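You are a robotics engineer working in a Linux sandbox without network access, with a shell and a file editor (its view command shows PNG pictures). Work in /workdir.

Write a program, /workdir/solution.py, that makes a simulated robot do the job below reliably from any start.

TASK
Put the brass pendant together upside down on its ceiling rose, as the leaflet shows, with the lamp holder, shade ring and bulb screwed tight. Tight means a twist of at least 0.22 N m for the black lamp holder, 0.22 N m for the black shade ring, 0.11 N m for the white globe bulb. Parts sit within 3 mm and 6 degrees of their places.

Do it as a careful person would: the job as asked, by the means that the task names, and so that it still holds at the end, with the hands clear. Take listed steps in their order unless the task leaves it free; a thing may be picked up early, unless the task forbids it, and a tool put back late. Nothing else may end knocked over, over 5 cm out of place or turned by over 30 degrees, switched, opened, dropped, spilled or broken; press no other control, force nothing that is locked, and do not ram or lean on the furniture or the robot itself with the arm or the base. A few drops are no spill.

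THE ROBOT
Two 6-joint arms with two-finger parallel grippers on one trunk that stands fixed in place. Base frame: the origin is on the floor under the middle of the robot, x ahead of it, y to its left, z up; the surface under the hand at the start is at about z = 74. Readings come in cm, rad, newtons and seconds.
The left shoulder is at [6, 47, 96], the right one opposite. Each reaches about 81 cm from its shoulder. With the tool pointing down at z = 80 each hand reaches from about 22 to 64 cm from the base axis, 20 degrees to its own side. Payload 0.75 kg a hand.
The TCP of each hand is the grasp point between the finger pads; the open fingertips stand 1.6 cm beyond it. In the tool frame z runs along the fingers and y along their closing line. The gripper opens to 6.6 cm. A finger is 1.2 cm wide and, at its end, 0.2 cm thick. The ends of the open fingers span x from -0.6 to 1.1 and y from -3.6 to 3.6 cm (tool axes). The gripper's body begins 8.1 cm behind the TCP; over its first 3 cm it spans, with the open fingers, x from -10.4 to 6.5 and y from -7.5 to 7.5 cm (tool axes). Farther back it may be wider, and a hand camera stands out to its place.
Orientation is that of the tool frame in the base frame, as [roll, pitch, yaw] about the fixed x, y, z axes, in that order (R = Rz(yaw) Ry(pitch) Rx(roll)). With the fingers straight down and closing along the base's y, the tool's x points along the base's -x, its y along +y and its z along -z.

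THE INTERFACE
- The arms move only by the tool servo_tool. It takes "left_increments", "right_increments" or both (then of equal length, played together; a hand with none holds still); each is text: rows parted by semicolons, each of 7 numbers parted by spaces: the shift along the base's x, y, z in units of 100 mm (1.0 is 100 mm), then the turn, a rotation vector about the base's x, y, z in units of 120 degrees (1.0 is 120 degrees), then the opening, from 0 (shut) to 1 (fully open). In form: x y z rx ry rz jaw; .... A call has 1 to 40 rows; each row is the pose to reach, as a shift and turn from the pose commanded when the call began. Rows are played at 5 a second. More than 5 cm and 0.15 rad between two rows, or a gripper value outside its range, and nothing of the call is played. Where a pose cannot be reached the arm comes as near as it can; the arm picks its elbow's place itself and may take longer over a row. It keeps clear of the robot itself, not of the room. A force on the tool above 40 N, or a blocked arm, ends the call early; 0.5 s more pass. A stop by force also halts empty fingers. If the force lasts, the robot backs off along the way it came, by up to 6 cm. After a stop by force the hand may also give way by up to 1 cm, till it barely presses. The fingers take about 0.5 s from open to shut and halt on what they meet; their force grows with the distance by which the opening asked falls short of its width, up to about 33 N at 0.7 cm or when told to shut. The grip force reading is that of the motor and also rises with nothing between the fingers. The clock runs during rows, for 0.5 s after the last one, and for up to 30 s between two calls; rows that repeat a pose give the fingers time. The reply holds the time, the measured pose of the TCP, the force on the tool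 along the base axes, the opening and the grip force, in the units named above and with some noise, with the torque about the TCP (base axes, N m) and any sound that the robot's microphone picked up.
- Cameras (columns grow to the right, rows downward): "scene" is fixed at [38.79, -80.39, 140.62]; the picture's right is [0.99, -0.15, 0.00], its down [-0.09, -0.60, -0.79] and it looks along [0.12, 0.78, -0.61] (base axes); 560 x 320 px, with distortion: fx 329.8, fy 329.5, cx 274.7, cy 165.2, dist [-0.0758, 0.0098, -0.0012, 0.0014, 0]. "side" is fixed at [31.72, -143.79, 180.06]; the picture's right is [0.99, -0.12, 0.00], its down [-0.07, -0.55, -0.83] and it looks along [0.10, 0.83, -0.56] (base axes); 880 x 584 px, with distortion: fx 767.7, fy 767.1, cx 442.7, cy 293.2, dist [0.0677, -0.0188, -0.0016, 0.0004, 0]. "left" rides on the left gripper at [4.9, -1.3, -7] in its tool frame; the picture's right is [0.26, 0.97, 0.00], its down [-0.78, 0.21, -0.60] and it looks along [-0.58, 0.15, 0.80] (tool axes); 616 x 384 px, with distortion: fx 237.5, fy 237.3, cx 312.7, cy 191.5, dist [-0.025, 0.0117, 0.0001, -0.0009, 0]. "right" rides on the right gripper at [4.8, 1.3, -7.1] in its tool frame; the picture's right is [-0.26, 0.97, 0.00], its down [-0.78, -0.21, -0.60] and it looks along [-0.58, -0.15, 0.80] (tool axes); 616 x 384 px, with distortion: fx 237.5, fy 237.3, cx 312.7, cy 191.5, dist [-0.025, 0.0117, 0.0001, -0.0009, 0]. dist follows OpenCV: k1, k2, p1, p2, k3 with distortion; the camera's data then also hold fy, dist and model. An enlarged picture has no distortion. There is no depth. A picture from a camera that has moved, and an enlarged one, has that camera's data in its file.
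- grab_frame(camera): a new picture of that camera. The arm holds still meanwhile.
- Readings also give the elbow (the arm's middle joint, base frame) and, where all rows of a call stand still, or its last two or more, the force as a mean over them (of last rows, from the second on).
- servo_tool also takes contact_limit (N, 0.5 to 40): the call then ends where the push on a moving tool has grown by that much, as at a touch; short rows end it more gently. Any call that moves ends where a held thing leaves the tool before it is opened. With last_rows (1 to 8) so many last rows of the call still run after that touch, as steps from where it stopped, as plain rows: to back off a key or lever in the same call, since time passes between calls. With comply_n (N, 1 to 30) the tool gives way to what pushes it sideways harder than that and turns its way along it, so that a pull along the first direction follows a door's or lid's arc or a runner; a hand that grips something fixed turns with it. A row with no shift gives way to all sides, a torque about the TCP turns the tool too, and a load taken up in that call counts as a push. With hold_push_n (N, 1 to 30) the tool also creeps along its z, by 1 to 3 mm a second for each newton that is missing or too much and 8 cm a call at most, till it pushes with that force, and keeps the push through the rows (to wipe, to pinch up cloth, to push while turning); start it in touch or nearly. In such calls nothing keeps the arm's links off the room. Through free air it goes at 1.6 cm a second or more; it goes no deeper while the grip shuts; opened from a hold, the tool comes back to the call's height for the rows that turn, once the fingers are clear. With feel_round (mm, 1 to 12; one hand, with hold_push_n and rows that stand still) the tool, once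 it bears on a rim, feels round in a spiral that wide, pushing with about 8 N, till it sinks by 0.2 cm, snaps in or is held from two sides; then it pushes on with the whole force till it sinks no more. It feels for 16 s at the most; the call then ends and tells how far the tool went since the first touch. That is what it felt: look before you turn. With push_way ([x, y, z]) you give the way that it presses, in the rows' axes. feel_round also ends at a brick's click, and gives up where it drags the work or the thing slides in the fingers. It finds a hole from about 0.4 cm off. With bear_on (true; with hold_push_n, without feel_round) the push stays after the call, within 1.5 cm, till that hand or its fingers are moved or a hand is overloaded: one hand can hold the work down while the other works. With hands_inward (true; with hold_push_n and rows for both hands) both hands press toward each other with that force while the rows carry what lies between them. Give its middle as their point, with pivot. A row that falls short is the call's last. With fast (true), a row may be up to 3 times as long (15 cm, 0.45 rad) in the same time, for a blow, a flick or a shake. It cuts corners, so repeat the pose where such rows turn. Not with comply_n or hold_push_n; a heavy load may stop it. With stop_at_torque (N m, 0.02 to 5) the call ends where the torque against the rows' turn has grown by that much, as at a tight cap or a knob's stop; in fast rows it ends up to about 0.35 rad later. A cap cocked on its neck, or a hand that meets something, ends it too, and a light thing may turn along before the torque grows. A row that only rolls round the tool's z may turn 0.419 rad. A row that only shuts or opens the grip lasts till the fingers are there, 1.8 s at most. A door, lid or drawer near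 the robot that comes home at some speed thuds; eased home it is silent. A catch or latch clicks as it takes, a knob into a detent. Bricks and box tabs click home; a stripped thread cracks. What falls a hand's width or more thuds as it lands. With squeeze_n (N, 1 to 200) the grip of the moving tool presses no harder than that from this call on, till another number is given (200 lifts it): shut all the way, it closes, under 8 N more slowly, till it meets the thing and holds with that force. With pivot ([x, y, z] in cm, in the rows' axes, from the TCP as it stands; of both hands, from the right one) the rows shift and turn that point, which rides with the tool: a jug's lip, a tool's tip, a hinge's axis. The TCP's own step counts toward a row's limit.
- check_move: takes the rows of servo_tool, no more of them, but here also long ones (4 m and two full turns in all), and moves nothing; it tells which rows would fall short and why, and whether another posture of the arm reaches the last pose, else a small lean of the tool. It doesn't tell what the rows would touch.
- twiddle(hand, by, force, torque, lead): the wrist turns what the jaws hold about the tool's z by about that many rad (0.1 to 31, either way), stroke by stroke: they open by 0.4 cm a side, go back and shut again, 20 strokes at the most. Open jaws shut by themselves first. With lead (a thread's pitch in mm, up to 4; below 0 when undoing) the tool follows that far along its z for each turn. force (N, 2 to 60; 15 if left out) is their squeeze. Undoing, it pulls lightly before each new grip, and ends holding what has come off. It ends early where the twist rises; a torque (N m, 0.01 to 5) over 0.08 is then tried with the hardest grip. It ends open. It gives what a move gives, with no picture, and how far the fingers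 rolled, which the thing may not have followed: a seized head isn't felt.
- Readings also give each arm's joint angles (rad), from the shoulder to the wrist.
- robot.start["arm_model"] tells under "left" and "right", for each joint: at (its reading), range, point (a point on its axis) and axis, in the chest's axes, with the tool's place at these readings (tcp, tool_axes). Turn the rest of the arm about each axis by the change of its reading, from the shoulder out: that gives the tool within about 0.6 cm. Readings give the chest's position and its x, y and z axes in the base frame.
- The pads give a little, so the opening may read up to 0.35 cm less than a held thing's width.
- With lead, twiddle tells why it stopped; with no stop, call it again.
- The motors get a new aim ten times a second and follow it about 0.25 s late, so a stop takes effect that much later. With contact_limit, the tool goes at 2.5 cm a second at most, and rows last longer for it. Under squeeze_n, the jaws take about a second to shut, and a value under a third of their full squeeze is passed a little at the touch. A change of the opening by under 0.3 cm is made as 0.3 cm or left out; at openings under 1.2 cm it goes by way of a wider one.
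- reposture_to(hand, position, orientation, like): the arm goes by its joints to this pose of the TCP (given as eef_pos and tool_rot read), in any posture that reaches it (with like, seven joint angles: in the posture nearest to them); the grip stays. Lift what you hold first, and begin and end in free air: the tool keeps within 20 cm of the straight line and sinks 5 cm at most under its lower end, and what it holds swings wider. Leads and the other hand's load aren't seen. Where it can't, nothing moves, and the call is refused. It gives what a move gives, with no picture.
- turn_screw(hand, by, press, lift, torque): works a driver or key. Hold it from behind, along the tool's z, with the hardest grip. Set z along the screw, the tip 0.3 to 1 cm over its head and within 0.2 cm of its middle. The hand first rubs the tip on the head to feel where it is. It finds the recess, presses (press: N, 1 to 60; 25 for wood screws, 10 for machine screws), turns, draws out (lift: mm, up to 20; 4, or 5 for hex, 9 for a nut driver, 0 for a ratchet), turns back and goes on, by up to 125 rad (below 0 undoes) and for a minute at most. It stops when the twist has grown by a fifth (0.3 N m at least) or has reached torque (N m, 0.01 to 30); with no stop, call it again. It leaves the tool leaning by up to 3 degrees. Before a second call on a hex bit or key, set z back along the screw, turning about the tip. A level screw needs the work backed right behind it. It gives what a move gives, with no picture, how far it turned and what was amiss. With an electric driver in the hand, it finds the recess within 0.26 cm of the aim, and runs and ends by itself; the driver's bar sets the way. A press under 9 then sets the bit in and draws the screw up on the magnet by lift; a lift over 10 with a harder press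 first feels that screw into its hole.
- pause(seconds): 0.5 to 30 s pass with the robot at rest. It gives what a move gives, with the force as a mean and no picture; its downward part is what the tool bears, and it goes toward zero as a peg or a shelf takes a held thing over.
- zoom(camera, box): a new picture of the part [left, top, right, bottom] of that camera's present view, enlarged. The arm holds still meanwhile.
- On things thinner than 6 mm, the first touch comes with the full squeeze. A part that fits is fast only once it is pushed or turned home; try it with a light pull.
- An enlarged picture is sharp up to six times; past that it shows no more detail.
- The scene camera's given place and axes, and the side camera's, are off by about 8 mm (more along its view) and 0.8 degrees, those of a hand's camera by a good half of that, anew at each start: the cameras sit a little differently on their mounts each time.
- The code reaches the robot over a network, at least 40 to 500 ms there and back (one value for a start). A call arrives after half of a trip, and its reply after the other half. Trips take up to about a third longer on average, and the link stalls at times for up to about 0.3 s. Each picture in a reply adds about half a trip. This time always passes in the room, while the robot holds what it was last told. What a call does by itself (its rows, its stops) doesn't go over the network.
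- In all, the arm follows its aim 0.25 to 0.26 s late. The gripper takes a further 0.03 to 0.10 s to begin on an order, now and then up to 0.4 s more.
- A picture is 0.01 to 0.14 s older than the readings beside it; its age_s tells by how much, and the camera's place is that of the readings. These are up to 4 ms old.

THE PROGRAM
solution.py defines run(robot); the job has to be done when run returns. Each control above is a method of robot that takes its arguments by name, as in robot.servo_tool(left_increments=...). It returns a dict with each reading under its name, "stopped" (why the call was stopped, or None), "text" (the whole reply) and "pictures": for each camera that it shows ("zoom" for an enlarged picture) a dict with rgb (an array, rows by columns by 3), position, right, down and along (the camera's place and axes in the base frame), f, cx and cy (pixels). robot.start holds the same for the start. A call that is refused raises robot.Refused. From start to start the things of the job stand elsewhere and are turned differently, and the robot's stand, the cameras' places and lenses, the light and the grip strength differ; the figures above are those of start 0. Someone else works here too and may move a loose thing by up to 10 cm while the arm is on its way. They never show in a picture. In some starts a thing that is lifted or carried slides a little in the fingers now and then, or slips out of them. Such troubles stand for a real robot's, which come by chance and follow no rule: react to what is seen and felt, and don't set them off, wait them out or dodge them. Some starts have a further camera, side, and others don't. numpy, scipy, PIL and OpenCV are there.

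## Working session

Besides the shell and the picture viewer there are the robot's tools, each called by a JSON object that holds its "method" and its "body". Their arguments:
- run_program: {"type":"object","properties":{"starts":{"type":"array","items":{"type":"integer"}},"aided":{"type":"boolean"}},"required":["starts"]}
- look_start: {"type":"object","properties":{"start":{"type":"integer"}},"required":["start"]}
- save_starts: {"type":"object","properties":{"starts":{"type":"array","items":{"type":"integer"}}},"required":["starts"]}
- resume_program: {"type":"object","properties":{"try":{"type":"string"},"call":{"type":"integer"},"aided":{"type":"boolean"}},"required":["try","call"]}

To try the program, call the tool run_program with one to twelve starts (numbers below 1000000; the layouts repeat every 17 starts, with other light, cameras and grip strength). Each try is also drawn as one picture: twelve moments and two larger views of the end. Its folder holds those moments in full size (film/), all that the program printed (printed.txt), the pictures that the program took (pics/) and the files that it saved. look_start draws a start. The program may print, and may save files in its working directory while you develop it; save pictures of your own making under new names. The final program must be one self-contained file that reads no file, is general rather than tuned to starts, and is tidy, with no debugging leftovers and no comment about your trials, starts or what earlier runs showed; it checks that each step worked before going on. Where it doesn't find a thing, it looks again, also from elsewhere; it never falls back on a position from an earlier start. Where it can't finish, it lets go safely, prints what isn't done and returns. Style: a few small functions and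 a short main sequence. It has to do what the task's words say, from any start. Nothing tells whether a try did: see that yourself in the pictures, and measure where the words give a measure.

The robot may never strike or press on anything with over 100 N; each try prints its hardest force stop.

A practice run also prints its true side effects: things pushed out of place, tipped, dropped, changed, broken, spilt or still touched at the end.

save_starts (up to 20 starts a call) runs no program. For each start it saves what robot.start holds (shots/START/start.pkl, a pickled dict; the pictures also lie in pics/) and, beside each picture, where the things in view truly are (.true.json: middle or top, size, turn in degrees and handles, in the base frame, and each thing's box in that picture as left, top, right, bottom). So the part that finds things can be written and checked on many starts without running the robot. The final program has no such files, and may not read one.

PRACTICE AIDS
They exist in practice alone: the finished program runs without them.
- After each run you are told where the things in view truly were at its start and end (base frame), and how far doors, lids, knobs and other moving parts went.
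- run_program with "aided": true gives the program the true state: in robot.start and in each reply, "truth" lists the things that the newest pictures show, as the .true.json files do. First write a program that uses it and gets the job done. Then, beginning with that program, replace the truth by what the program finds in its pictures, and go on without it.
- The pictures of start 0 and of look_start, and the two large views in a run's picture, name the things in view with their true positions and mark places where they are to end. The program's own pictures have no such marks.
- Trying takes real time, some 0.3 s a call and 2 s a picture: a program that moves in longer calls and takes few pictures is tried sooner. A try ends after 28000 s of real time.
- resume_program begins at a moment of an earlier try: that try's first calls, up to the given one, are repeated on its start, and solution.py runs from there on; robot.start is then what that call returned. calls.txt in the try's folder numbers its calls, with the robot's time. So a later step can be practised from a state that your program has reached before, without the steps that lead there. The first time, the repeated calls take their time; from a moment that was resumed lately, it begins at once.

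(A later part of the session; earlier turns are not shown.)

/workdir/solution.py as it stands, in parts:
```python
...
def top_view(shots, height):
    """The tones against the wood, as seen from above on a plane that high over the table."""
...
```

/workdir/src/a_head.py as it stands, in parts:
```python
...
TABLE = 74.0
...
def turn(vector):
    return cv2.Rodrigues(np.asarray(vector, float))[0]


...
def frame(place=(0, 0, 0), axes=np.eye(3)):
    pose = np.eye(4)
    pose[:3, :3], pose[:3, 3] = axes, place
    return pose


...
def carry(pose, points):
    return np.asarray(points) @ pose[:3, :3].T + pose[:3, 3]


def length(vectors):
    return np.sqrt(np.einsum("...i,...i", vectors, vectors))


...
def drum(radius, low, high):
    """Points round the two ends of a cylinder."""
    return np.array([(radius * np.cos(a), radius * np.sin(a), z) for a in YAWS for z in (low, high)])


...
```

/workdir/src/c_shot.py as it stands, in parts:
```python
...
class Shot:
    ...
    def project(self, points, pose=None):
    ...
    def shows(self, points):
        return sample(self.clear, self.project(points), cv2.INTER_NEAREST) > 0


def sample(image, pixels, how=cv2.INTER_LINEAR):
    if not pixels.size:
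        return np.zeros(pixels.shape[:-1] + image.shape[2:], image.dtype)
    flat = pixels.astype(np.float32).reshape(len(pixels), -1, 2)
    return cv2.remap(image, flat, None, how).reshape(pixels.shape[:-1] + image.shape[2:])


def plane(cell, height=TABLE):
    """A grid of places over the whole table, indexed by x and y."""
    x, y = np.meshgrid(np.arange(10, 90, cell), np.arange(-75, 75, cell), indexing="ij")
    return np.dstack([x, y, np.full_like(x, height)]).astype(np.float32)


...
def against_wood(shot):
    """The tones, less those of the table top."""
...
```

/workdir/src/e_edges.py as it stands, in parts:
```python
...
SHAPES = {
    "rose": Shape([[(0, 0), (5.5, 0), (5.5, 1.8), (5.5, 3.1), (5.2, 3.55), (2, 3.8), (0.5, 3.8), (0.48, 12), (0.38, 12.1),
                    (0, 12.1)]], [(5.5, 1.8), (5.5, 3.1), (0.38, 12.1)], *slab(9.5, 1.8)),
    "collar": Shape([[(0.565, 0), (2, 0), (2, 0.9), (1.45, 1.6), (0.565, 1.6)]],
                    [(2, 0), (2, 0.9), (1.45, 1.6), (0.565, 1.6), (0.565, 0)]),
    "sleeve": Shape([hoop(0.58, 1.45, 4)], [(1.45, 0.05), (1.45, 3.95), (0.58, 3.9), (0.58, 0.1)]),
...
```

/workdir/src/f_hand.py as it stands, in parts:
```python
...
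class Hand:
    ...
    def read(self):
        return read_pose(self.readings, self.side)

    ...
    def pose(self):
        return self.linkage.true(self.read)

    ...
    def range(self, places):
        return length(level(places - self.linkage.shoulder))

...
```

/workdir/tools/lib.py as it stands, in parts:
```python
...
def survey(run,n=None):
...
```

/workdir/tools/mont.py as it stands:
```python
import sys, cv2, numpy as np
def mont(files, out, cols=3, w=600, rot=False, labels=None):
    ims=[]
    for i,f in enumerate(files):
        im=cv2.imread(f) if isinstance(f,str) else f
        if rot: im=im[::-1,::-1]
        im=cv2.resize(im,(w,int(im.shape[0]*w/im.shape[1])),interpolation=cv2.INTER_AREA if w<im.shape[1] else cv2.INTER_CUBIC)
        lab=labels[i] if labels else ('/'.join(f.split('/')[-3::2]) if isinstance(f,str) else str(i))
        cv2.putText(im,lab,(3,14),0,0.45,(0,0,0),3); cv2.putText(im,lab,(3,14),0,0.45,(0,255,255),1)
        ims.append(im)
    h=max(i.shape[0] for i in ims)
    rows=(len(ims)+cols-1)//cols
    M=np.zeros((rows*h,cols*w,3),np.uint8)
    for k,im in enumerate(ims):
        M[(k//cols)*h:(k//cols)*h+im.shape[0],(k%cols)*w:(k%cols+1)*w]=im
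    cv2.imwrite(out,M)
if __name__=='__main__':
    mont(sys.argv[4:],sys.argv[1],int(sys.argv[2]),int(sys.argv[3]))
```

{"method": "run_program", "body": {"starts": [17,18,19,20,21,22,23,24,25], "aided": true}}

```text
start 17: the program ran to its end; ended at 94 s after 45 calls; force stops 0; side effects: none; picture: runs/016_start17/film.png
truly, at the start (base frame, cm): pendant ceiling rose middle [49.1, -4.7, 80.0], turned -102.0 degrees; small brass collar middle [43.0, 29.5, 74.8], turned -169.0 degrees; walnut sleeve middle [53.5, 38.1, 76.0], turned 104.0 degrees; wide brass boss middle [30.4, 1.9, 74.8], turned -114.0 degrees; brass dome shade middle [54.3, -35.0, 76.1], turned -168.0 degrees; red heat washer middle [33.2, -22.5, 74.4], turned -59.0 degrees; black lamp holder middle [45.4, 12.5, 76.3], turned -36.0 degrees; black shade ring middle [35.1, -31.6, 74.6], turned -104.0 degrees; white globe bulb middle [36.1, 19.0, 76.0], turned 86.0 degrees; bulb block middle [52.0, 26.0, 75.0], turned -90.0 degrees
truly, at the end (base frame, cm): pendant ceiling rose middle [49.1, -4.7, 80.0], turned -102.0 degrees; small brass collar middle [43.0, 29.5, 74.8], turned -169.0 degrees; walnut sleeve middle [53.5, 38.1, 76.0], turned 104.0 degrees; wide brass boss middle [30.4, 1.9, 74.8], turned -114.0 degrees; brass dome shade middle [54.3, -35.0, 76.1], turned -168.0 degrees; red heat washer middle [33.2, -22.5, 74.4], turned -59.0 degrees; black lamp holder middle [45.4, 12.5, 76.3], turned -36.0 degrees; black shade ring middle [35.1, -31.6, 74.6], turned -104.0 degrees; white globe bulb middle [36.1, 19.0, 76.0], turned 86.0 degrees; bulb block middle [52.0, 26.0, 75.0], turned -90.0 degrees

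start 18: the program ran to its end; ended at 79 s after 45 calls; force stops 0; side effects: none; picture: runs/016_start18/film.png
truly, at the start (base frame, cm): pendant ceiling rose middle [40.5, -13.4, 80.0], turned -124.0 degrees; small brass collar middle [40.0, 24.6, 74.8], turned 105.0 degrees; walnut sleeve middle [40.9, 7.5, 76.0], turned 5.0 degrees; wide brass boss middle [27.0, 12.5, 74.8], turned -171.0 degrees; brass dome shade middle [53.4, -41.9, 76.1], turned -107.0 degrees; red heat washer middle [36.7, -34.2, 74.4], turned 60.0 degrees; black lamp holder middle [38.6, 15.3, 76.3], turned -44.0 degrees; black shade ring middle [34.6, -45.1, 74.6], turned 94.0 degrees; white globe bulb middle [58.3, 30.0, 76.0], turned 61.0 degrees; bulb block middle [54.2, 22.7, 75.0], turned -73.0 degrees; pendant leaflet middle [69.0, -4.6, 87.3], turned -89.0 degrees
truly, at the end (base frame, cm): pendant ceiling rose middle [40.5, -13.4, 80.0], turned -124.0 degrees; small brass collar middle [40.0, 24.6, 74.8], turned 105.0 degrees; walnut sleeve middle [40.9, 7.5, 76.0], turned 5.0 degrees; wide brass boss middle [27.0, 12.5, 74.8], turned -171.0 degrees; brass dome shade middle [53.4, -41.9, 76.1], turned -107.0 degrees; red heat washer middle [36.7, -34.2, 74.4], turned 60.0 degrees; black lamp holder middle [38.6, 15.3, 76.3], turned -44.0 degrees; black shade ring middle [34.6, -45.1, 74.6], turned 94.0 degrees; white globe bulb middle [58.3, 30.0, 76.0], turned 61.0 degrees; bulb block middle [54.2, 22.7, 75.0], turned -73.0 degrees

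start 19: the program ran to its end; ended at 98 s after 45 calls; force stops 0; side effects: none; picture: runs/016_start19/film.png
truly, at the start (base frame, cm): pendant ceiling rose middle [50.2, -21.5, 80.0], turned -178.0 degrees; small brass collar middle [41.4, -1.9, 74.8], turned -153.0 degrees; walnut sleeve middle [61.2, 15.7, 76.0], turned 124.0 degrees; wide brass boss middle [61.8, 0.6, 74.8], turned -96.0 degrees; brass dome shade middle [51.1, -49.3, 76.1], turned 81.0 degrees; red heat washer middle [34.5, -31.7, 74.4], turned -105.0 degrees; black lamp holder middle [34.1, -16.6, 76.3], turned -78.0 degrees; black shade ring middle [36.4, -46.8, 74.6], turned -70.0 degrees; white globe bulb middle [38.9, 20.6, 76.0], turned 85.0 degrees; bulb block middle [52.0, 16.0, 75.0], turned -90.0 degrees
truly, at the end (base frame, cm): pendant ceiling rose middle [50.2, -21.5, 80.0], turned -178.0 degrees; small brass collar middle [41.4, -1.9, 74.8], turned -153.0 degrees; walnut sleeve middle [61.2, 15.7, 76.0], turned 124.0 degrees; wide brass boss middle [61.8, 0.6, 74.8], turned -96.0 degrees; brass dome shade middle [51.1, -49.3, 76.1], turned 81.0 degrees; red heat washer middle [34.5, -31.7, 74.4], turned -105.0 degrees; black lamp holder middle [34.1, -16.6, 76.3], turned -78.0 degrees; black shade ring middle [36.4, -46.8, 74.6], turned -70.0 degrees; white globe bulb middle [38.9, 20.6, 76.0], turned 85.0 degrees

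start 20: the program ran to its end; ended at 98 s after 45 calls; force stops 0; side effects: none; picture: runs/016_start20/film.png
truly, at the start (base frame, cm): pendant ceiling rose middle [48.2, -14.6, 80.0], turned -88.0 degrees; small brass collar middle [59.5, 7.6, 74.8], turned -21.0 degrees; walnut sleeve middle [33.6, 1.2, 76.0], turned -39.0 degrees; wide brass boss middle [31.8, 10.2, 74.8], turned -140.0 degrees; brass dome shade middle [64.6, -39.6, 76.1], turned -176.0 degrees; red heat washer middle [46.1, -37.1, 74.4], turned -111.0 degrees; black lamp holder middle [45.5, 5.5, 76.3], turned -126.0 degrees; black shade ring middle [33.5, -40.7, 74.6], turned 166.0 degrees; white globe bulb middle [45.7, 24.5, 76.0], turned 47.0 degrees; bulb block middle [52.0, 16.0, 75.0], turned -90.0 degrees
truly, at the end (base frame, cm): pendant ceiling rose middle [48.2, -14.6, 80.0], turned -88.0 degrees; small brass collar middle [59.5, 7.6, 74.8], turned -21.0 degrees; walnut sleeve middle [33.6, 1.2, 76.0], turned -39.0 degrees; wide brass boss middle [31.8, 10.2, 74.8], turned -140.0 degrees; brass dome shade middle [64.6, -39.6, 76.1], turned -176.0 degrees; red heat washer middle [46.1, -37.1, 74.4], turned -111.0 degrees; black lamp holder middle [45.5, 5.5, 76.3], turned -126.0 degrees; black shade ring middle [33.5, -40.7, 74.6], turned 166.0 degrees; white globe bulb middle [45.7, 24.5, 76.0], turned 47.0 degrees

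start 21: the program ran to its end; ended at 94 s after 45 calls; force stops 0; side effects: none; picture: runs/016_start21/film.png
truly, at the start (base frame, cm): pendant ceiling rose middle [50.0, -17.2, 80.0], turned 89.0 degrees; small brass collar middle [63.1, 13.4, 74.8], turned -59.0 degrees; walnut sleeve middle [38.4, 1.4, 76.0], turned 156.0 degrees; wide brass boss middle [38.4, 18.8, 74.8], turned -169.0 degrees; brass dome shade middle [54.7, -49.4, 76.1], turned 116.0 degrees; red heat washer middle [29.6, -21.8, 74.4], turned -177.0 degrees; black lamp holder middle [50.3, 2.7, 76.3], turned 43.0 degrees; black shade ring middle [35.0, -53.4, 74.6], turned -179.0 degrees; white globe bulb middle [49.8, 23.6, 76.0], turned -63.0 degrees; bulb block middle [52.0, 16.0, 75.0], turned -90.0 degrees
truly, at the end (base frame, cm): pendant ceiling rose middle [50.0, -17.2, 80.0], turned 89.0 degrees; small brass collar middle [63.1, 13.4, 74.8], turned -59.0 degrees; walnut sleeve middle [38.4, 1.4, 76.0], turned 156.0 degrees; wide brass boss middle [38.4, 18.8, 74.8], turned -169.0 degrees; brass dome shade middle [54.7, -49.4, 76.1], turned 116.0 degrees; red heat washer middle [29.6, -21.8, 74.4], turned -177.0 degrees; black lamp holder middle [50.3, 2.7, 76.3], turned 43.0 degrees; black shade ring middle [35.0, -53.4, 74.6], turned -179.0 degrees; white globe bulb middle [49.8, 23.6, 76.0], turned -63.0 degrees

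start 22: the program ran to its end; ended at 101 s after 45 calls; force stops 0; side effects: none; picture: runs/016_start22/film.png
truly, at the start (base frame, cm): pendant ceiling rose middle [47.6, -0.5, 80.0], turned -80.0 degrees; small brass collar middle [55.0, 16.1, 74.8], turned -51.0 degrees; walnut sleeve middle [59.9, 22.8, 76.0], turned 176.0 degrees; wide brass boss middle [38.0, 28.8, 74.8], turned 160.0 degrees; brass dome shade middle [49.3, -31.6, 76.1], turned -160.0 degrees; red heat washer middle [29.7, -15.4, 74.4], turned -104.0 degrees; black lamp holder middle [40.7, 16.3, 76.3], turned -154.0 degrees; black shade ring middle [32.9, -30.6, 74.6], turned -3.0 degrees; white globe bulb middle [27.7, 9.4, 76.0], turned -23.0 degrees; bulb block middle [47.0, 31.0, 75.0], turned -90.0 degrees
truly, at the end (base frame, cm): pendant ceiling rose middle [47.6, -0.5, 80.0], turned -80.0 degrees; small brass collar middle [55.0, 16.1, 74.8], turned -51.0 degrees; walnut sleeve middle [59.9, 22.8, 76.0], turned 176.0 degrees; wide brass boss middle [38.0, 28.8, 74.8], turned 160.0 degrees; brass dome shade middle [49.3, -31.6, 76.1], turned -160.0 degrees; red heat washer middle [29.7, -15.4, 74.4], turned -104.0 degrees; black lamp holder middle [40.7, 16.3, 76.3], turned -154.0 degrees; black shade ring middle [32.9, -30.6, 74.6], turned -3.0 degrees; white globe bulb middle [27.7, 9.4, 76.0], turned -23.0 degrees; bulb block middle [47.0, 31.0, 75.0], turned -90.0 degrees

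start 23: the program ran to its end; ended at 82 s after 45 calls; force stops 0; side effects: none; picture: runs/016_start23/film.png
truly, at the start (base frame, cm): pendant ceiling rose middle [52.4, -11.5, 80.0], turned 0.0 degrees; small brass collar middle [51.6, 13.5, 74.8], turned -158.0 degrees; walnut sleeve middle [31.7, 6.2, 76.0], turned -137.0 degrees; wide brass boss middle [42.5, 11.6, 74.8], turned -99.0 degrees; brass dome shade middle [51.6, -40.1, 76.1], turned -137.0 degrees; red heat washer middle [32.3, -16.9, 74.4], turned 147.0 degrees; black lamp holder middle [54.3, 45.0, 76.3], turned -124.0 degrees; black shade ring middle [32.7, -30.1, 74.6], turned -93.0 degrees; white globe bulb middle [70.3, 31.1, 76.0], turned 68.0 degrees; bulb block middle [52.0, 31.0, 75.0], turned -90.0 degrees; pendant leaflet middle [76.5, -8.6, 87.3], turned -94.0 degrees
truly, at the end (base frame, cm): pendant ceiling rose middle [52.4, -11.5, 80.0], turned 0.0 degrees; small brass collar middle [51.6, 13.5, 74.8], turned -158.0 degrees; walnut sleeve middle [31.7, 6.2, 76.0], turned -137.0 degrees; wide brass boss middle [42.5, 11.6, 74.8], turned -99.0 degrees; brass dome shade middle [51.6, -40.1, 76.1], turned -137.0 degrees; red heat washer middle [32.3, -16.9, 74.4], turned 147.0 degrees; black lamp holder middle [54.3, 45.0, 76.3], turned -124.0 degrees; black shade ring middle [32.7, -30.1, 74.6], turned -93.0 degrees; white globe bulb middle [70.3, 31.1, 76.0], turned 68.0 degrees; bulb block middle [52.0, 31.0, 75.0], turned -90.0 degrees

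start 24: the program ran to its end; ended at 79 s after 45 calls; force stops 0; side effects: none; picture: runs/016_start24/film.png
truly, at the start (base frame, cm): pendant ceiling rose middle [51.5, -7.4, 80.0], turned -95.0 degrees; small brass collar middle [43.8, 23.6, 74.8], turned 153.0 degrees; walnut sleeve middle [48.7, 7.5, 76.0], turned 58.0 degrees; wide brass boss middle [60.1, 8.9, 74.8], turned 90.0 degrees; brass dome shade middle [54.0, -34.0, 76.1], turned -62.0 degrees; red heat washer middle [32.1, -15.2, 74.4], turned -114.0 degrees; black lamp holder middle [38.3, 15.2, 76.3], turned -134.0 degrees; black shade ring middle [34.3, -32.5, 74.6], turned -136.0 degrees; white globe bulb middle [65.2, 18.2, 76.0], turned -130.0 degrees; bulb block middle [52.0, 26.0, 75.0], turned -90.0 degrees
truly, at the end (base frame, cm): pendant ceiling rose middle [51.5, -7.4, 80.0], turned -95.0 degrees; small brass collar middle [43.8, 23.6, 74.8], turned 153.0 degrees; walnut sleeve middle [48.7, 7.5, 76.0], turned 58.0 degrees; wide brass boss middle [60.1, 8.9, 74.8], turned 90.0 degrees; brass dome shade middle [54.0, -34.0, 76.1], turned -62.0 degrees; red heat washer middle [32.1, -15.2, 74.4], turned -114.0 degrees; black lamp holder middle [38.3, 15.2, 76.3], turned -134.0 degrees; black shade ring middle [34.3, -32.5, 74.6], turned -136.0 degrees; white globe bulb middle [65.2, 18.2, 76.0], turned -130.0 degrees; bulb block middle [52.0, 26.0, 75.0], turned -90.0 degrees

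start 25: the program ran to its end; ended at 87 s after 45 calls; force stops 0; side effects: none; picture: runs/016_start25/film.png
truly, at the start (base frame, cm): pendant ceiling rose middle [36.7, 0.0, 80.0], turned 6.0 degrees; small brass collar middle [33.0, 36.9, 74.8], turned 74.0 degrees; walnut sleeve middle [54.6, -1.0, 76.0], turned 50.0 degrees; wide brass boss middle [24.0, 19.8, 74.8], turned -117.0 degrees; brass dome shade middle [41.7, -35.9, 76.1], turned 92.0 degrees; red heat washer middle [26.1, -17.1, 74.4], turned 106.0 degrees; black lamp holder middle [36.6, 21.3, 76.3], turned 153.0 degrees; black shade ring middle [27.6, -34.9, 74.6], turned -113.0 degrees; white globe bulb middle [57.7, 17.8, 76.0], turned 177.0 degrees; bulb block middle [50.3, 28.9, 75.0], turned -117.0 degrees; pendant leaflet middle [70.0, 4.9, 87.3], turned -89.0 degrees
truly, at the end (base frame, cm): pendant ceiling rose middle [36.7, 0.0, 80.0], turned 6.0 degrees; small brass collar middle [33.0, 36.9, 74.8], turned 74.0 degrees; walnut sleeve middle [54.6, -1.0, 76.0], turned 50.0 degrees; wide brass boss middle [24.0, 19.8, 74.8], turned -117.0 degrees; brass dome shade middle [41.7, -35.9, 76.1], turned 92.0 degrees; red heat washer middle [26.1, -17.1, 74.4], turned 106.0 degrees; black lamp holder middle [36.6, 21.3, 76.3], turned 153.0 degrees; black shade ring middle [27.6, -34.9, 74.6], turned -113.0 degrees; white globe bulb middle [57.7, 17.8, 76.0], turned 177.0 degrees; bulb block middle [50.3, 28.9, 75.0], turned -117.0 degrees
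```

{"method": "run_program", "body": {"starts": [26,27,28,29,30,31,32,33], "aided": true}}

```text
start 26: the program ran to its end; ended at 82 s after 45 calls; force stops 0; side effects: none; picture: runs/017_start26/film.png
truly, at the start (base frame, cm): pendant ceiling rose middle [48.8, -7.2, 80.0], turned -170.0 degrees; small brass collar middle [30.7, 4.7, 74.8], turned 144.0 degrees; walnut sleeve middle [52.2, 9.0, 76.0], turned 69.0 degrees; wide brass boss middle [52.9, 19.4, 74.8], turned 136.0 degrees; brass dome shade middle [50.1, -31.0, 76.1], turned 162.0 degrees; red heat washer middle [32.9, -6.3, 74.4], turned 73.0 degrees; black lamp holder middle [58.8, 32.7, 76.3], turned 62.0 degrees; black shade ring middle [34.0, -25.1, 74.6], turned -177.0 degrees; white globe bulb middle [33.6, 19.3, 76.0], turned -24.0 degrees; bulb block middle [47.0, 31.0, 75.0], turned -90.0 degrees
truly, at the end (base frame, cm): pendant ceiling rose middle [48.8, -7.2, 80.0], turned -170.0 degrees; small brass collar middle [30.7, 4.7, 74.8], turned 144.0 degrees; walnut sleeve middle [52.2, 9.0, 76.0], turned 69.0 degrees; wide brass boss middle [52.9, 19.4, 74.8], turned 136.0 degrees; brass dome shade middle [50.1, -31.0, 76.1], turned 162.0 degrees; red heat washer middle [32.9, -6.3, 74.4], turned 73.0 degrees; black lamp holder middle [58.8, 32.7, 76.3], turned 62.0 degrees; black shade ring middle [34.0, -25.1, 74.6], turned -177.0 degrees; white globe bulb middle [33.6, 19.3, 76.0], turned -24.0 degrees; bulb block middle [47.0, 31.0, 75.0], turned -90.0 degrees

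start 27: the program ran to its end; ended at 81 s after 45 calls; force stops 0; side effects: none; picture: runs/017_start27/film.png
truly, at the start (base frame, cm): pendant ceiling rose middle [51.5, -1.8, 80.0], turned -76.0 degrees; small brass collar middle [53.7, 34.6, 74.8], turned -80.0 degrees; walnut sleeve middle [31.3, -8.2, 76.0], turned 168.0 degrees; wide brass boss middle [55.8, 15.9, 74.8], turned -137.0 degrees; brass dome shade middle [52.4, -25.8, 76.1], turned 109.0 degrees; red heat washer middle [34.8, -24.9, 74.4], turned -93.0 degrees; black lamp holder middle [34.1, 9.8, 76.3], turned -123.0 degrees; black shade ring middle [36.2, -32.7, 74.6], turned -97.0 degrees; white globe bulb middle [35.2, 19.8, 76.0], turned 40.0 degrees; bulb block middle [52.0, 26.0, 75.0], turned -90.0 degrees
truly, at the end (base frame, cm): pendant ceiling rose middle [51.5, -1.8, 80.0], turned -76.0 degrees; small brass collar middle [53.7, 34.6, 74.8], turned -80.0 degrees; walnut sleeve middle [31.3, -8.2, 76.0], turned 168.0 degrees; wide brass boss middle [55.8, 15.9, 74.8], turned -137.0 degrees; brass dome shade middle [52.4, -25.8, 76.1], turned 109.0 degrees; red heat washer middle [34.8, -24.9, 74.4], turned -93.0 degrees; black lamp holder middle [34.1, 9.8, 76.3], turned -123.0 degrees; black shade ring middle [36.2, -32.7, 74.6], turned -97.0 degrees; white globe bulb middle [35.2, 19.8, 76.0], turned 40.0 degrees; bulb block middle [52.0, 26.0, 75.0], turned -90.0 degrees

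start 28: the program ran to its end; ended at 93 s after 45 calls; force stops 0; side effects: none; picture: runs/017_start28/film.png
truly, at the start (base frame, cm): pendant ceiling rose middle [43.5, 0.7, 80.0], turned -87.0 degrees; small brass collar middle [59.2, 10.9, 74.8], turned -119.0 degrees; walnut sleeve middle [65.3, 31.5, 76.0], turned 139.0 degrees; wide brass boss middle [26.9, 27.3, 74.8], turned 102.0 degrees; brass dome shade middle [49.4, -39.1, 76.1], turned 23.0 degrees; red heat washer middle [47.7, -15.3, 74.4], turned -65.0 degrees; black lamp holder middle [50.7, 16.5, 76.3], turned -133.0 degrees; black shade ring middle [33.7, -22.7, 74.6], turned -117.0 degrees; white globe bulb middle [60.5, 23.7, 76.0], turned 51.0 degrees; bulb block middle [47.0, 31.0, 75.0], turned -90.0 degrees
truly, at the end (base frame, cm): pendant ceiling rose middle [43.5, 0.7, 80.0], turned -87.0 degrees; small brass collar middle [59.2, 10.9, 74.8], turned -119.0 degrees; walnut sleeve middle [65.3, 31.5, 76.0], turned 139.0 degrees; wide brass boss middle [26.9, 27.3, 74.8], turned 102.0 degrees; brass dome shade middle [49.4, -39.1, 76.1], turned 23.0 degrees; red heat washer middle [47.7, -15.3, 74.4], turned -65.0 degrees; black lamp holder middle [50.7, 16.5, 76.3], turned -133.0 degrees; black shade ring middle [33.7, -22.7, 74.6], turned -117.0 degrees; white globe bulb middle [60.5, 23.7, 76.0], turned 51.0 degrees; bulb block middle [47.0, 31.0, 75.0], turned -90.0 degrees

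start 29: the program ran to its end; ended at 92 s after 45 calls; force stops 0; side effects: none; picture: runs/017_start29/film.png
truly, at the start (base frame, cm): pendant ceiling rose middle [39.0, -4.7, 80.0], turned 171.0 degrees; small brass collar middle [28.6, 27.0, 74.8], turned 157.0 degrees; walnut sleeve middle [48.7, 34.6, 76.0], turned 56.0 degrees; wide brass boss middle [50.8, 24.5, 74.8], turned -70.0 degrees; brass dome shade middle [32.4, -41.9, 76.1], turned -102.0 degrees; red heat washer middle [24.4, -23.7, 74.4], turned -82.0 degrees; black lamp holder middle [38.1, 12.1, 76.3], turned 4.0 degrees; black shade ring middle [48.6, -25.2, 74.6], turned 145.0 degrees; white globe bulb middle [22.0, 12.9, 76.0], turned 158.0 degrees; bulb block middle [42.0, 26.0, 75.0], turned -90.0 degrees
truly, at the end (base frame, cm): pendant ceiling rose middle [39.0, -4.7, 80.0], turned 171.0 degrees; small brass collar middle [28.6, 27.0, 74.8], turned 157.0 degrees; walnut sleeve middle [48.7, 34.6, 76.0], turned 56.0 degrees; wide brass boss middle [50.8, 24.5, 74.8], turned -70.0 degrees; brass dome shade middle [32.4, -41.9, 76.1], turned -102.0 degrees; red heat washer middle [24.4, -23.7, 74.4], turned -82.0 degrees; black lamp holder middle [38.1, 12.1, 76.3], turned 4.0 degrees; black shade ring middle [48.6, -25.2, 74.6], turned 145.0 degrees; white globe bulb middle [22.0, 12.9, 76.0], turned 158.0 degrees; bulb block middle [42.0, 26.0, 75.0], turned -90.0 degrees

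start 30: the program ran to its end; ended at 87 s after 45 calls; force stops 0; side effects: none; picture: runs/017_start30/film.png
truly, at the start (base frame, cm): pendant ceiling rose middle [39.2, -18.1, 80.0], turned 2.0 degrees; small brass collar middle [51.3, 0.9, 74.8], turned -25.0 degrees; walnut sleeve middle [58.7, 16.9, 76.0], turned 125.0 degrees; wide brass boss middle [33.8, 10.0, 74.8], turned 21.0 degrees; brass dome shade middle [47.4, -43.8, 76.1], turned 109.0 degrees; red heat washer middle [31.4, -34.1, 74.4], turned -79.0 degrees; black lamp holder middle [39.6, -1.5, 76.3], turned -83.0 degrees; black shade ring middle [25.9, -44.0, 74.6], turned -107.0 degrees; white globe bulb middle [49.6, 25.2, 76.0], turned 108.0 degrees; bulb block middle [47.0, 16.0, 75.0], turned -90.0 degrees; pendant leaflet middle [73.3, -24.6, 87.3], turned -96.0 degrees
truly, at the end (base frame, cm): pendant ceiling rose middle [39.2, -18.1, 80.0], turned 2.0 degrees; small brass collar middle [51.3, 0.9, 74.8], turned -25.0 degrees; walnut sleeve middle [58.7, 16.9, 76.0], turned 125.0 degrees; wide brass boss middle [33.8, 10.0, 74.8], turned 21.0 degrees; brass dome shade middle [47.4, -43.8, 76.1], turned 109.0 degrees; red heat washer middle [31.4, -34.1, 74.4], turned -79.0 degrees; black lamp holder middle [39.6, -1.5, 76.3], turned -83.0 degrees; black shade ring middle [25.9, -44.0, 74.6], turned -107.0 degrees; white globe bulb middle [49.6, 25.2, 76.0], turned 108.0 degrees; bulb block middle [47.0, 16.0, 75.0], turned -90.0 degrees

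start 31: the program ran to its end; ended at 95 s after 45 calls; force stops 0; side effects: none; picture: runs/017_start31/film.png
truly, at the start (base frame, cm): pendant ceiling rose middle [51.6, -1.8, 80.0], turned -90.0 degrees; small brass collar middle [36.4, 22.6, 74.8], turned 45.0 degrees; walnut sleeve middle [36.7, 5.7, 76.0], turned 66.0 degrees; wide brass boss middle [54.9, 43.0, 74.8], turned 58.0 degrees; brass dome shade middle [55.6, -27.5, 76.1], turned 167.0 degrees; red heat washer middle [38.3, -19.8, 74.4], turned -88.0 degrees; black lamp holder middle [43.9, 25.2, 76.3], turned -164.0 degrees; black shade ring middle [35.0, -28.6, 74.6], turned -112.0 degrees; white globe bulb middle [32.9, 11.8, 76.0], turned -179.0 degrees
truly, at the end (base frame, cm): pendant ceiling rose middle [51.6, -1.8, 80.0], turned -90.0 degrees; small brass collar middle [36.4, 22.6, 74.8], turned 45.0 degrees; walnut sleeve middle [36.7, 5.7, 76.0], turned 66.0 degrees; wide brass boss middle [54.9, 43.0, 74.8], turned 58.0 degrees; brass dome shade middle [55.6, -27.5, 76.1], turned 167.0 degrees; red heat washer middle [38.3, -19.8, 74.4], turned -88.0 degrees; black lamp holder middle [43.9, 25.2, 76.3], turned -164.0 degrees; black shade ring middle [35.0, -28.6, 74.6], turned -112.0 degrees; white globe bulb middle [32.9, 11.8, 76.0], turned -179.0 degrees; bulb block middle [52.0, 31.0, 75.0], turned -90.0 degrees

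start 32: the program ran to its end; ended at 89 s after 45 calls; force stops 0; side effects: none; picture: runs/017_start32/film.png
truly, at the start (base frame, cm): pendant ceiling rose middle [37.8, -2.5, 80.0], turned 3.0 degrees; small brass collar middle [21.1, 13.6, 74.8], turned 34.0 degrees; walnut sleeve middle [54.9, 6.9, 76.0], turned -177.0 degrees; wide brass boss middle [29.1, 33.7, 74.8], turned -126.0 degrees; brass dome shade middle [44.7, -34.0, 76.1], turned -122.0 degrees; red heat washer middle [27.6, -28.9, 74.4], turned -112.0 degrees; black lamp holder middle [50.7, 31.2, 76.3], turned -159.0 degrees; black shade ring middle [25.4, -39.3, 74.6], turned -83.0 degrees; white globe bulb middle [52.6, -6.3, 76.0], turned 167.0 degrees; bulb block middle [42.0, 26.0, 75.0], turned -90.0 degrees; pendant leaflet middle [70.1, -3.1, 87.3], turned -95.0 degrees
truly, at the end (base frame, cm): pendant ceiling rose middle [37.8, -2.5, 80.0], turned 3.0 degrees; small brass collar middle [21.1, 13.6, 74.8], turned 34.0 degrees; walnut sleeve middle [54.9, 6.9, 76.0], turned -177.0 degrees; wide brass boss middle [29.1, 33.7, 74.8], turned -126.0 degrees; brass dome shade middle [44.7, -34.0, 76.1], turned -122.0 degrees; red heat washer middle [27.6, -28.9, 74.4], turned -112.0 degrees; black lamp holder middle [50.7, 31.2, 76.3], turned -159.0 degrees; black shade ring middle [25.4, -39.3, 74.6], turned -83.0 degrees; white globe bulb middle [52.6, -6.3, 76.0], turned 167.0 degrees; bulb block middle [42.0, 26.0, 75.0], turned -90.0 degrees

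start 33: the program ran to its end; ended at 82 s after 45 calls; force stops 0; side effects: none; picture: runs/017_start33/film.png
truly, at the start (base frame, cm): pendant ceiling rose middle [51.8, -3.3, 80.0], turned -87.0 degrees; small brass collar middle [44.9, 13.9, 74.8], turned -7.0 degrees; walnut sleeve middle [43.7, 33.2, 76.0], turned 24.0 degrees; wide brass boss middle [35.3, 8.3, 74.8], turned 144.0 degrees; brass dome shade middle [54.6, -23.4, 76.1], turned -90.0 degrees; red heat washer middle [32.1, -11.3, 74.4], turned -128.0 degrees; black lamp holder middle [52.1, 13.4, 76.3], turned -17.0 degrees; black shade ring middle [32.8, -28.6, 74.6], turned -64.0 degrees; white globe bulb middle [63.6, 23.2, 76.0], turned 42.0 degrees; bulb block middle [52.0, 26.0, 75.0], turned -90.0 degrees; pendant leaflet middle [76.5, -6.7, 87.3], turned -87.0 degrees
truly, at the end (base frame, cm): pendant ceiling rose middle [51.8, -3.3, 80.0], turned -87.0 degrees; small brass collar middle [44.9, 13.9, 74.8], turned -7.0 degrees; walnut sleeve middle [43.7, 33.2, 76.0], turned 24.0 degrees; wide brass boss middle [35.3, 8.3, 74.8], turned 144.0 degrees; brass dome shade middle [54.6, -23.4, 76.1], turned -90.0 degrees; red heat washer middle [32.1, -11.3, 74.4], turned -128.0 degrees; black lamp holder middle [52.1, 13.4, 76.3], turned -17.0 degrees; black shade ring middle [32.8, -28.6, 74.6], turned -64.0 degrees; white globe bulb middle [63.6, 23.2, 76.0], turned 42.0 degrees; bulb block middle [52.0, 26.0, 75.0], turned -90.0 degrees
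```

```bash
cd /workdir; for d in runs/016* runs/017*; do echo -n "$d "; grep -h "calib\|fingers\|Trouble" $d/log.txt | sed 's/\[[0-9]* [0-9]*s\]//; s/calib \([0-9]*\) \([0-9]*\) \([0-9.]*\).*/c \2 \3/; s/fingers//; s/  */ /g' | tr '\n' ';'; echo; done
```

```text
runs/016_start17  c 2299 0.126; left 0.806 [ 0. -0. -0.13]; right 0.835 [0.06 0.03 0.07]; c 2851 0.082;
runs/016_start18  c 2080 0.123; left 0.78 [-0.01 -0.06 -0.13]; right 0.807 [ 0.04 -0.01 0.15]; c 2427 0.101;
runs/016_start19  c 2036 0.104; left 0.879 [-0.02 0.05 -0.11]; right 0.856 [-0.02 -0.01 0.03]; c 2349 0.074;
runs/016_start20  c 2284 0.106; left 0.84 [-0.04 0.04 -0.05]; right 0.856 [-0.01 0.03 0.12]; c 2790 0.082;
runs/016_start21  c 2252 0.095; left 0.858 [ 0.05 0.02 -0.18]; right 0.866 [-0.02 -0. 0.11]; c 2683 0.077;
runs/016_start22  c 2462 0.1; left 0.726 [ 0.02 0.05 -0.05]; right 0.866 [-0.02 -0.01 -0. ]; c 2985 0.072;
runs/016_start23  c 2474 0.099; left 0.839 [ 0.02 0.08 -0.09]; right 0.731 [-0.04 0.03 -0.01]; c 2834 0.075;
runs/016_start24  c 2429 0.098; left 0.82 [-0.05 0.04 -0.04]; right 0.672 [ 0.04 -0.06 0.13]; c 2699 0.066;
runs/016_start25  c 2534 0.088; left 0.841 [ 0.01 -0.07 -0.08]; right 0.872 [ 0.06 -0.01 0. ]; c 3068 0.072;
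runs/017_start26  c 2569 0.094; left 0.761 [ 0.05 0.05 -0.04]; right 0.852 [-0.05 0.08 -0.05]; c 3014 0.076;
runs/017_start27  c 2572 0.092; left 0.875 [-0.06 0.02 -0.06]; right 0.843 [-0.03 -0.02 0.1 ]; c 2816 0.076;
runs/017_start28  c 2607 0.105; left 0.739 [ 0. -0.04 -0.03]; right 0.687 [ 0.06 -0.03 0.08]; c 2995 0.08;
runs/017_start29  c 2242 0.107; left 0.829 [ 0.01 0.03 -0.03]; right 0.778 [ 0. 0. -0.02]; c 2586 0.07;
runs/017_start30  c 2055 0.117; left 0.806 [0.04 0.04 0.02]; right 0.809 [ 0.03 -0.01 0.06]; c 2615 0.089;
runs/017_start31  c 2593 0.08; left 0.832 [-0. -0.05 -0.09]; right 0.813 [0.07 0.02 0.05]; c 3007 0.063;
runs/017_start32  c 2699 0.101; left 0.773 [ 0.01 -0.02 -0.06]; right 0.853 [0.06 0.05 0.04]; c 3097 0.085;
runs/017_start33  c 2263 0.129; left 0.873 [-0.01 -0.01 0.01]; right 0.748 [ 0.04 -0.05 0.06]; c 2695 0.069;
```

```bash
cd /workdir && cat >> tools/lib.py <<'E'
def runname(n): return os.path.basename(glob.glob(f'/workdir/runs/01[67]_start{n}')[0])
def true_poses(T):
    W={}
    for n,t in T.items():
        R=turn(np.radians(t["yaw"])*Z); W[n]=frame([*t["centre"][:2],TABLE],R)
        if n=="leaflet":
            R=turn(np.radians(t["yaw"]+90)*Z); W[n]=frame(W[n][:3,3]-9.65*R[:,0],R)
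    return W
E
cat > tmp/col.py <<'E'
exec(open('/workdir/tools/lib.py').read())
import matplotlib; matplotlib.use('Agg'); import matplotlib.pyplot as plt
PT=dict(collar=drum(1.3,.4,1.2),sleeve=drum(1.0,1,3),boss=drum(1.8,.8,1.4),holder=drum(1.5,1,4),shade=drum(6,1,1.5),washer=drum(2.4,.3,.6),ring=drum(2.35,.4,.9),bulb=drum(.8,1.8,2.4),block=drum(2.8,1.9,2),rose=drum(8,1.8,1.8))
D={k:[] for k in list(PT)+['disc','wood','leaflet']}; ims=[]
for n in range(17,34):
    d,K,S=survey(runname(n)); W=true_poses(d['truth']); T=[against_wood(s) for s in S]
    P={k:carry(W[k],PT[k]) for k in PT if k in W}; P['disc']=carry(W['rose'],drum(4,3,3.4))
    if 'leaflet' in W: P['leaflet']=carry(W['leaflet'],[(z*.5,y,z) for z in (1,3,6) for y in range(-18,19,3)])
    G=plane(3).reshape(-1,3); G=G[(G[:,0]>W['rose'][0,3]-18)&(G[:,0]<60)&(abs(G[:,1])<45)]
    P['wood']=G[np.min([length(G-W[k][:3,3])-SHAPES[k].radius*(2.5 if k=='rose' else 1) for k in PT if k in W],0)>4][::4]
    for k,p in P.items():
        for s,t in zip(S,T):
            r=p-s.pose[:3,3]; ok=s.shows(p)&((-r[:,2]/length(r)>.6)|(k=='leaflet'))
            if ok.any(): D[k].append(sample(t,s.project(p[ok])))
    if n%3==0:
        tv=top_view(S,1.0); lr=tv[...,0]+tv[...,1]/2; lg=lr-tv[...,1]; lb=lg-tv[...,2]
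        ims.append((np.exp(np.dstack([lb,lg,lr])*.8)*[120,145,165]).clip(0,255).astype(np.uint8)[::-1,::-1].copy())
D={k:np.vstack(v) for k,v in D.items()}; pickle.dump(D,open('/workdir/tmp/col.pkl','wb'))
for k,v in D.items(): print('%-8s'%k,*[np.percentile(v[:,i],[3,15,50,85,97]) for i in range(3)])
mont(ims,'/workdir/tmp/m.png',2,750)
E
sed -i '/matplotlib/d' tmp/col.py; time python3 tmp/col.py
```

```text
collar   [-1.02 -0.78 -0.33  0.23  0.45] [-0.07  0.03  0.16  0.27  0.37] [0.24 0.47 0.77 1.05 1.18]
sleeve   [-2.34 -1.98 -1.34 -0.76 -0.55] [0.01 0.06 0.15 0.26 0.32] [-0.16 -0.11 -0.02  0.09  0.16]
boss     [-1.04 -0.84 -0.29  0.44  0.63] [-0.07 -0.03  0.15  0.2   0.25] [0.22 0.37 0.81 1.05 1.14]
holder   [-2.7  -2.42 -1.75 -1.08 -0.73] [-0.19 -0.16 -0.12 -0.01  0.05] [-0.29 -0.26 -0.21 -0.1   0.02]
shade    [-0.51 -0.07  0.26  0.4   0.5 ] [-0.16 -0.15 -0.13 -0.12 -0.02] [-0.22 -0.21 -0.19 -0.17 -0.03]
washer   [-1.13 -0.74 -0.45 -0.31 -0.19] [0.55 0.64 0.72 0.8  0.93] [-0.03 -0.01  0.01  0.04  0.09]
ring     [-2.32 -1.94 -1.49 -1.17 -0.93] [-0.18 -0.15 -0.12 -0.06 -0.  ] [-0.27 -0.24 -0.2  -0.14 -0.06]
bulb     [-0.16  0.03  0.3   0.43  0.53] [-0.14 -0.13 -0.12 -0.11 -0.1 ] [-0.19 -0.18 -0.16 -0.14 -0.13]
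block    [-0.03  0.03  0.12  0.24  0.37] [-0.03 -0.01  0.06  0.09  0.1 ] [0.03 0.06 0.14 0.17 0.18]
rose     [-0.85 -0.68 -0.5  -0.34 -0.21] [0.1  0.12 0.14 0.16 0.18] [0.01 0.04 0.08 0.11 0.13]
disc     [-0.97 -0.69  0.03  0.46  0.61] [-0.05 -0.02  0.11  0.19  0.21] [0.29 0.43 0.68 1.06 1.15]
wood     [-0.4  -0.06  0.03  0.11  0.23] [-0.04 -0.02 -0.01  0.01  0.03] [-0.07 -0.04 -0.01  0.02  0.05]
leaflet  [-1.49 -0.84 -0.33  0.04  0.25] [-0.15 -0.14 -0.12 -0.06  0.22] [-0.2  -0.18 -0.16 -0.11  0.29]
real	0m15.230s
user	0m11.699s
sys	0m0.970s
```

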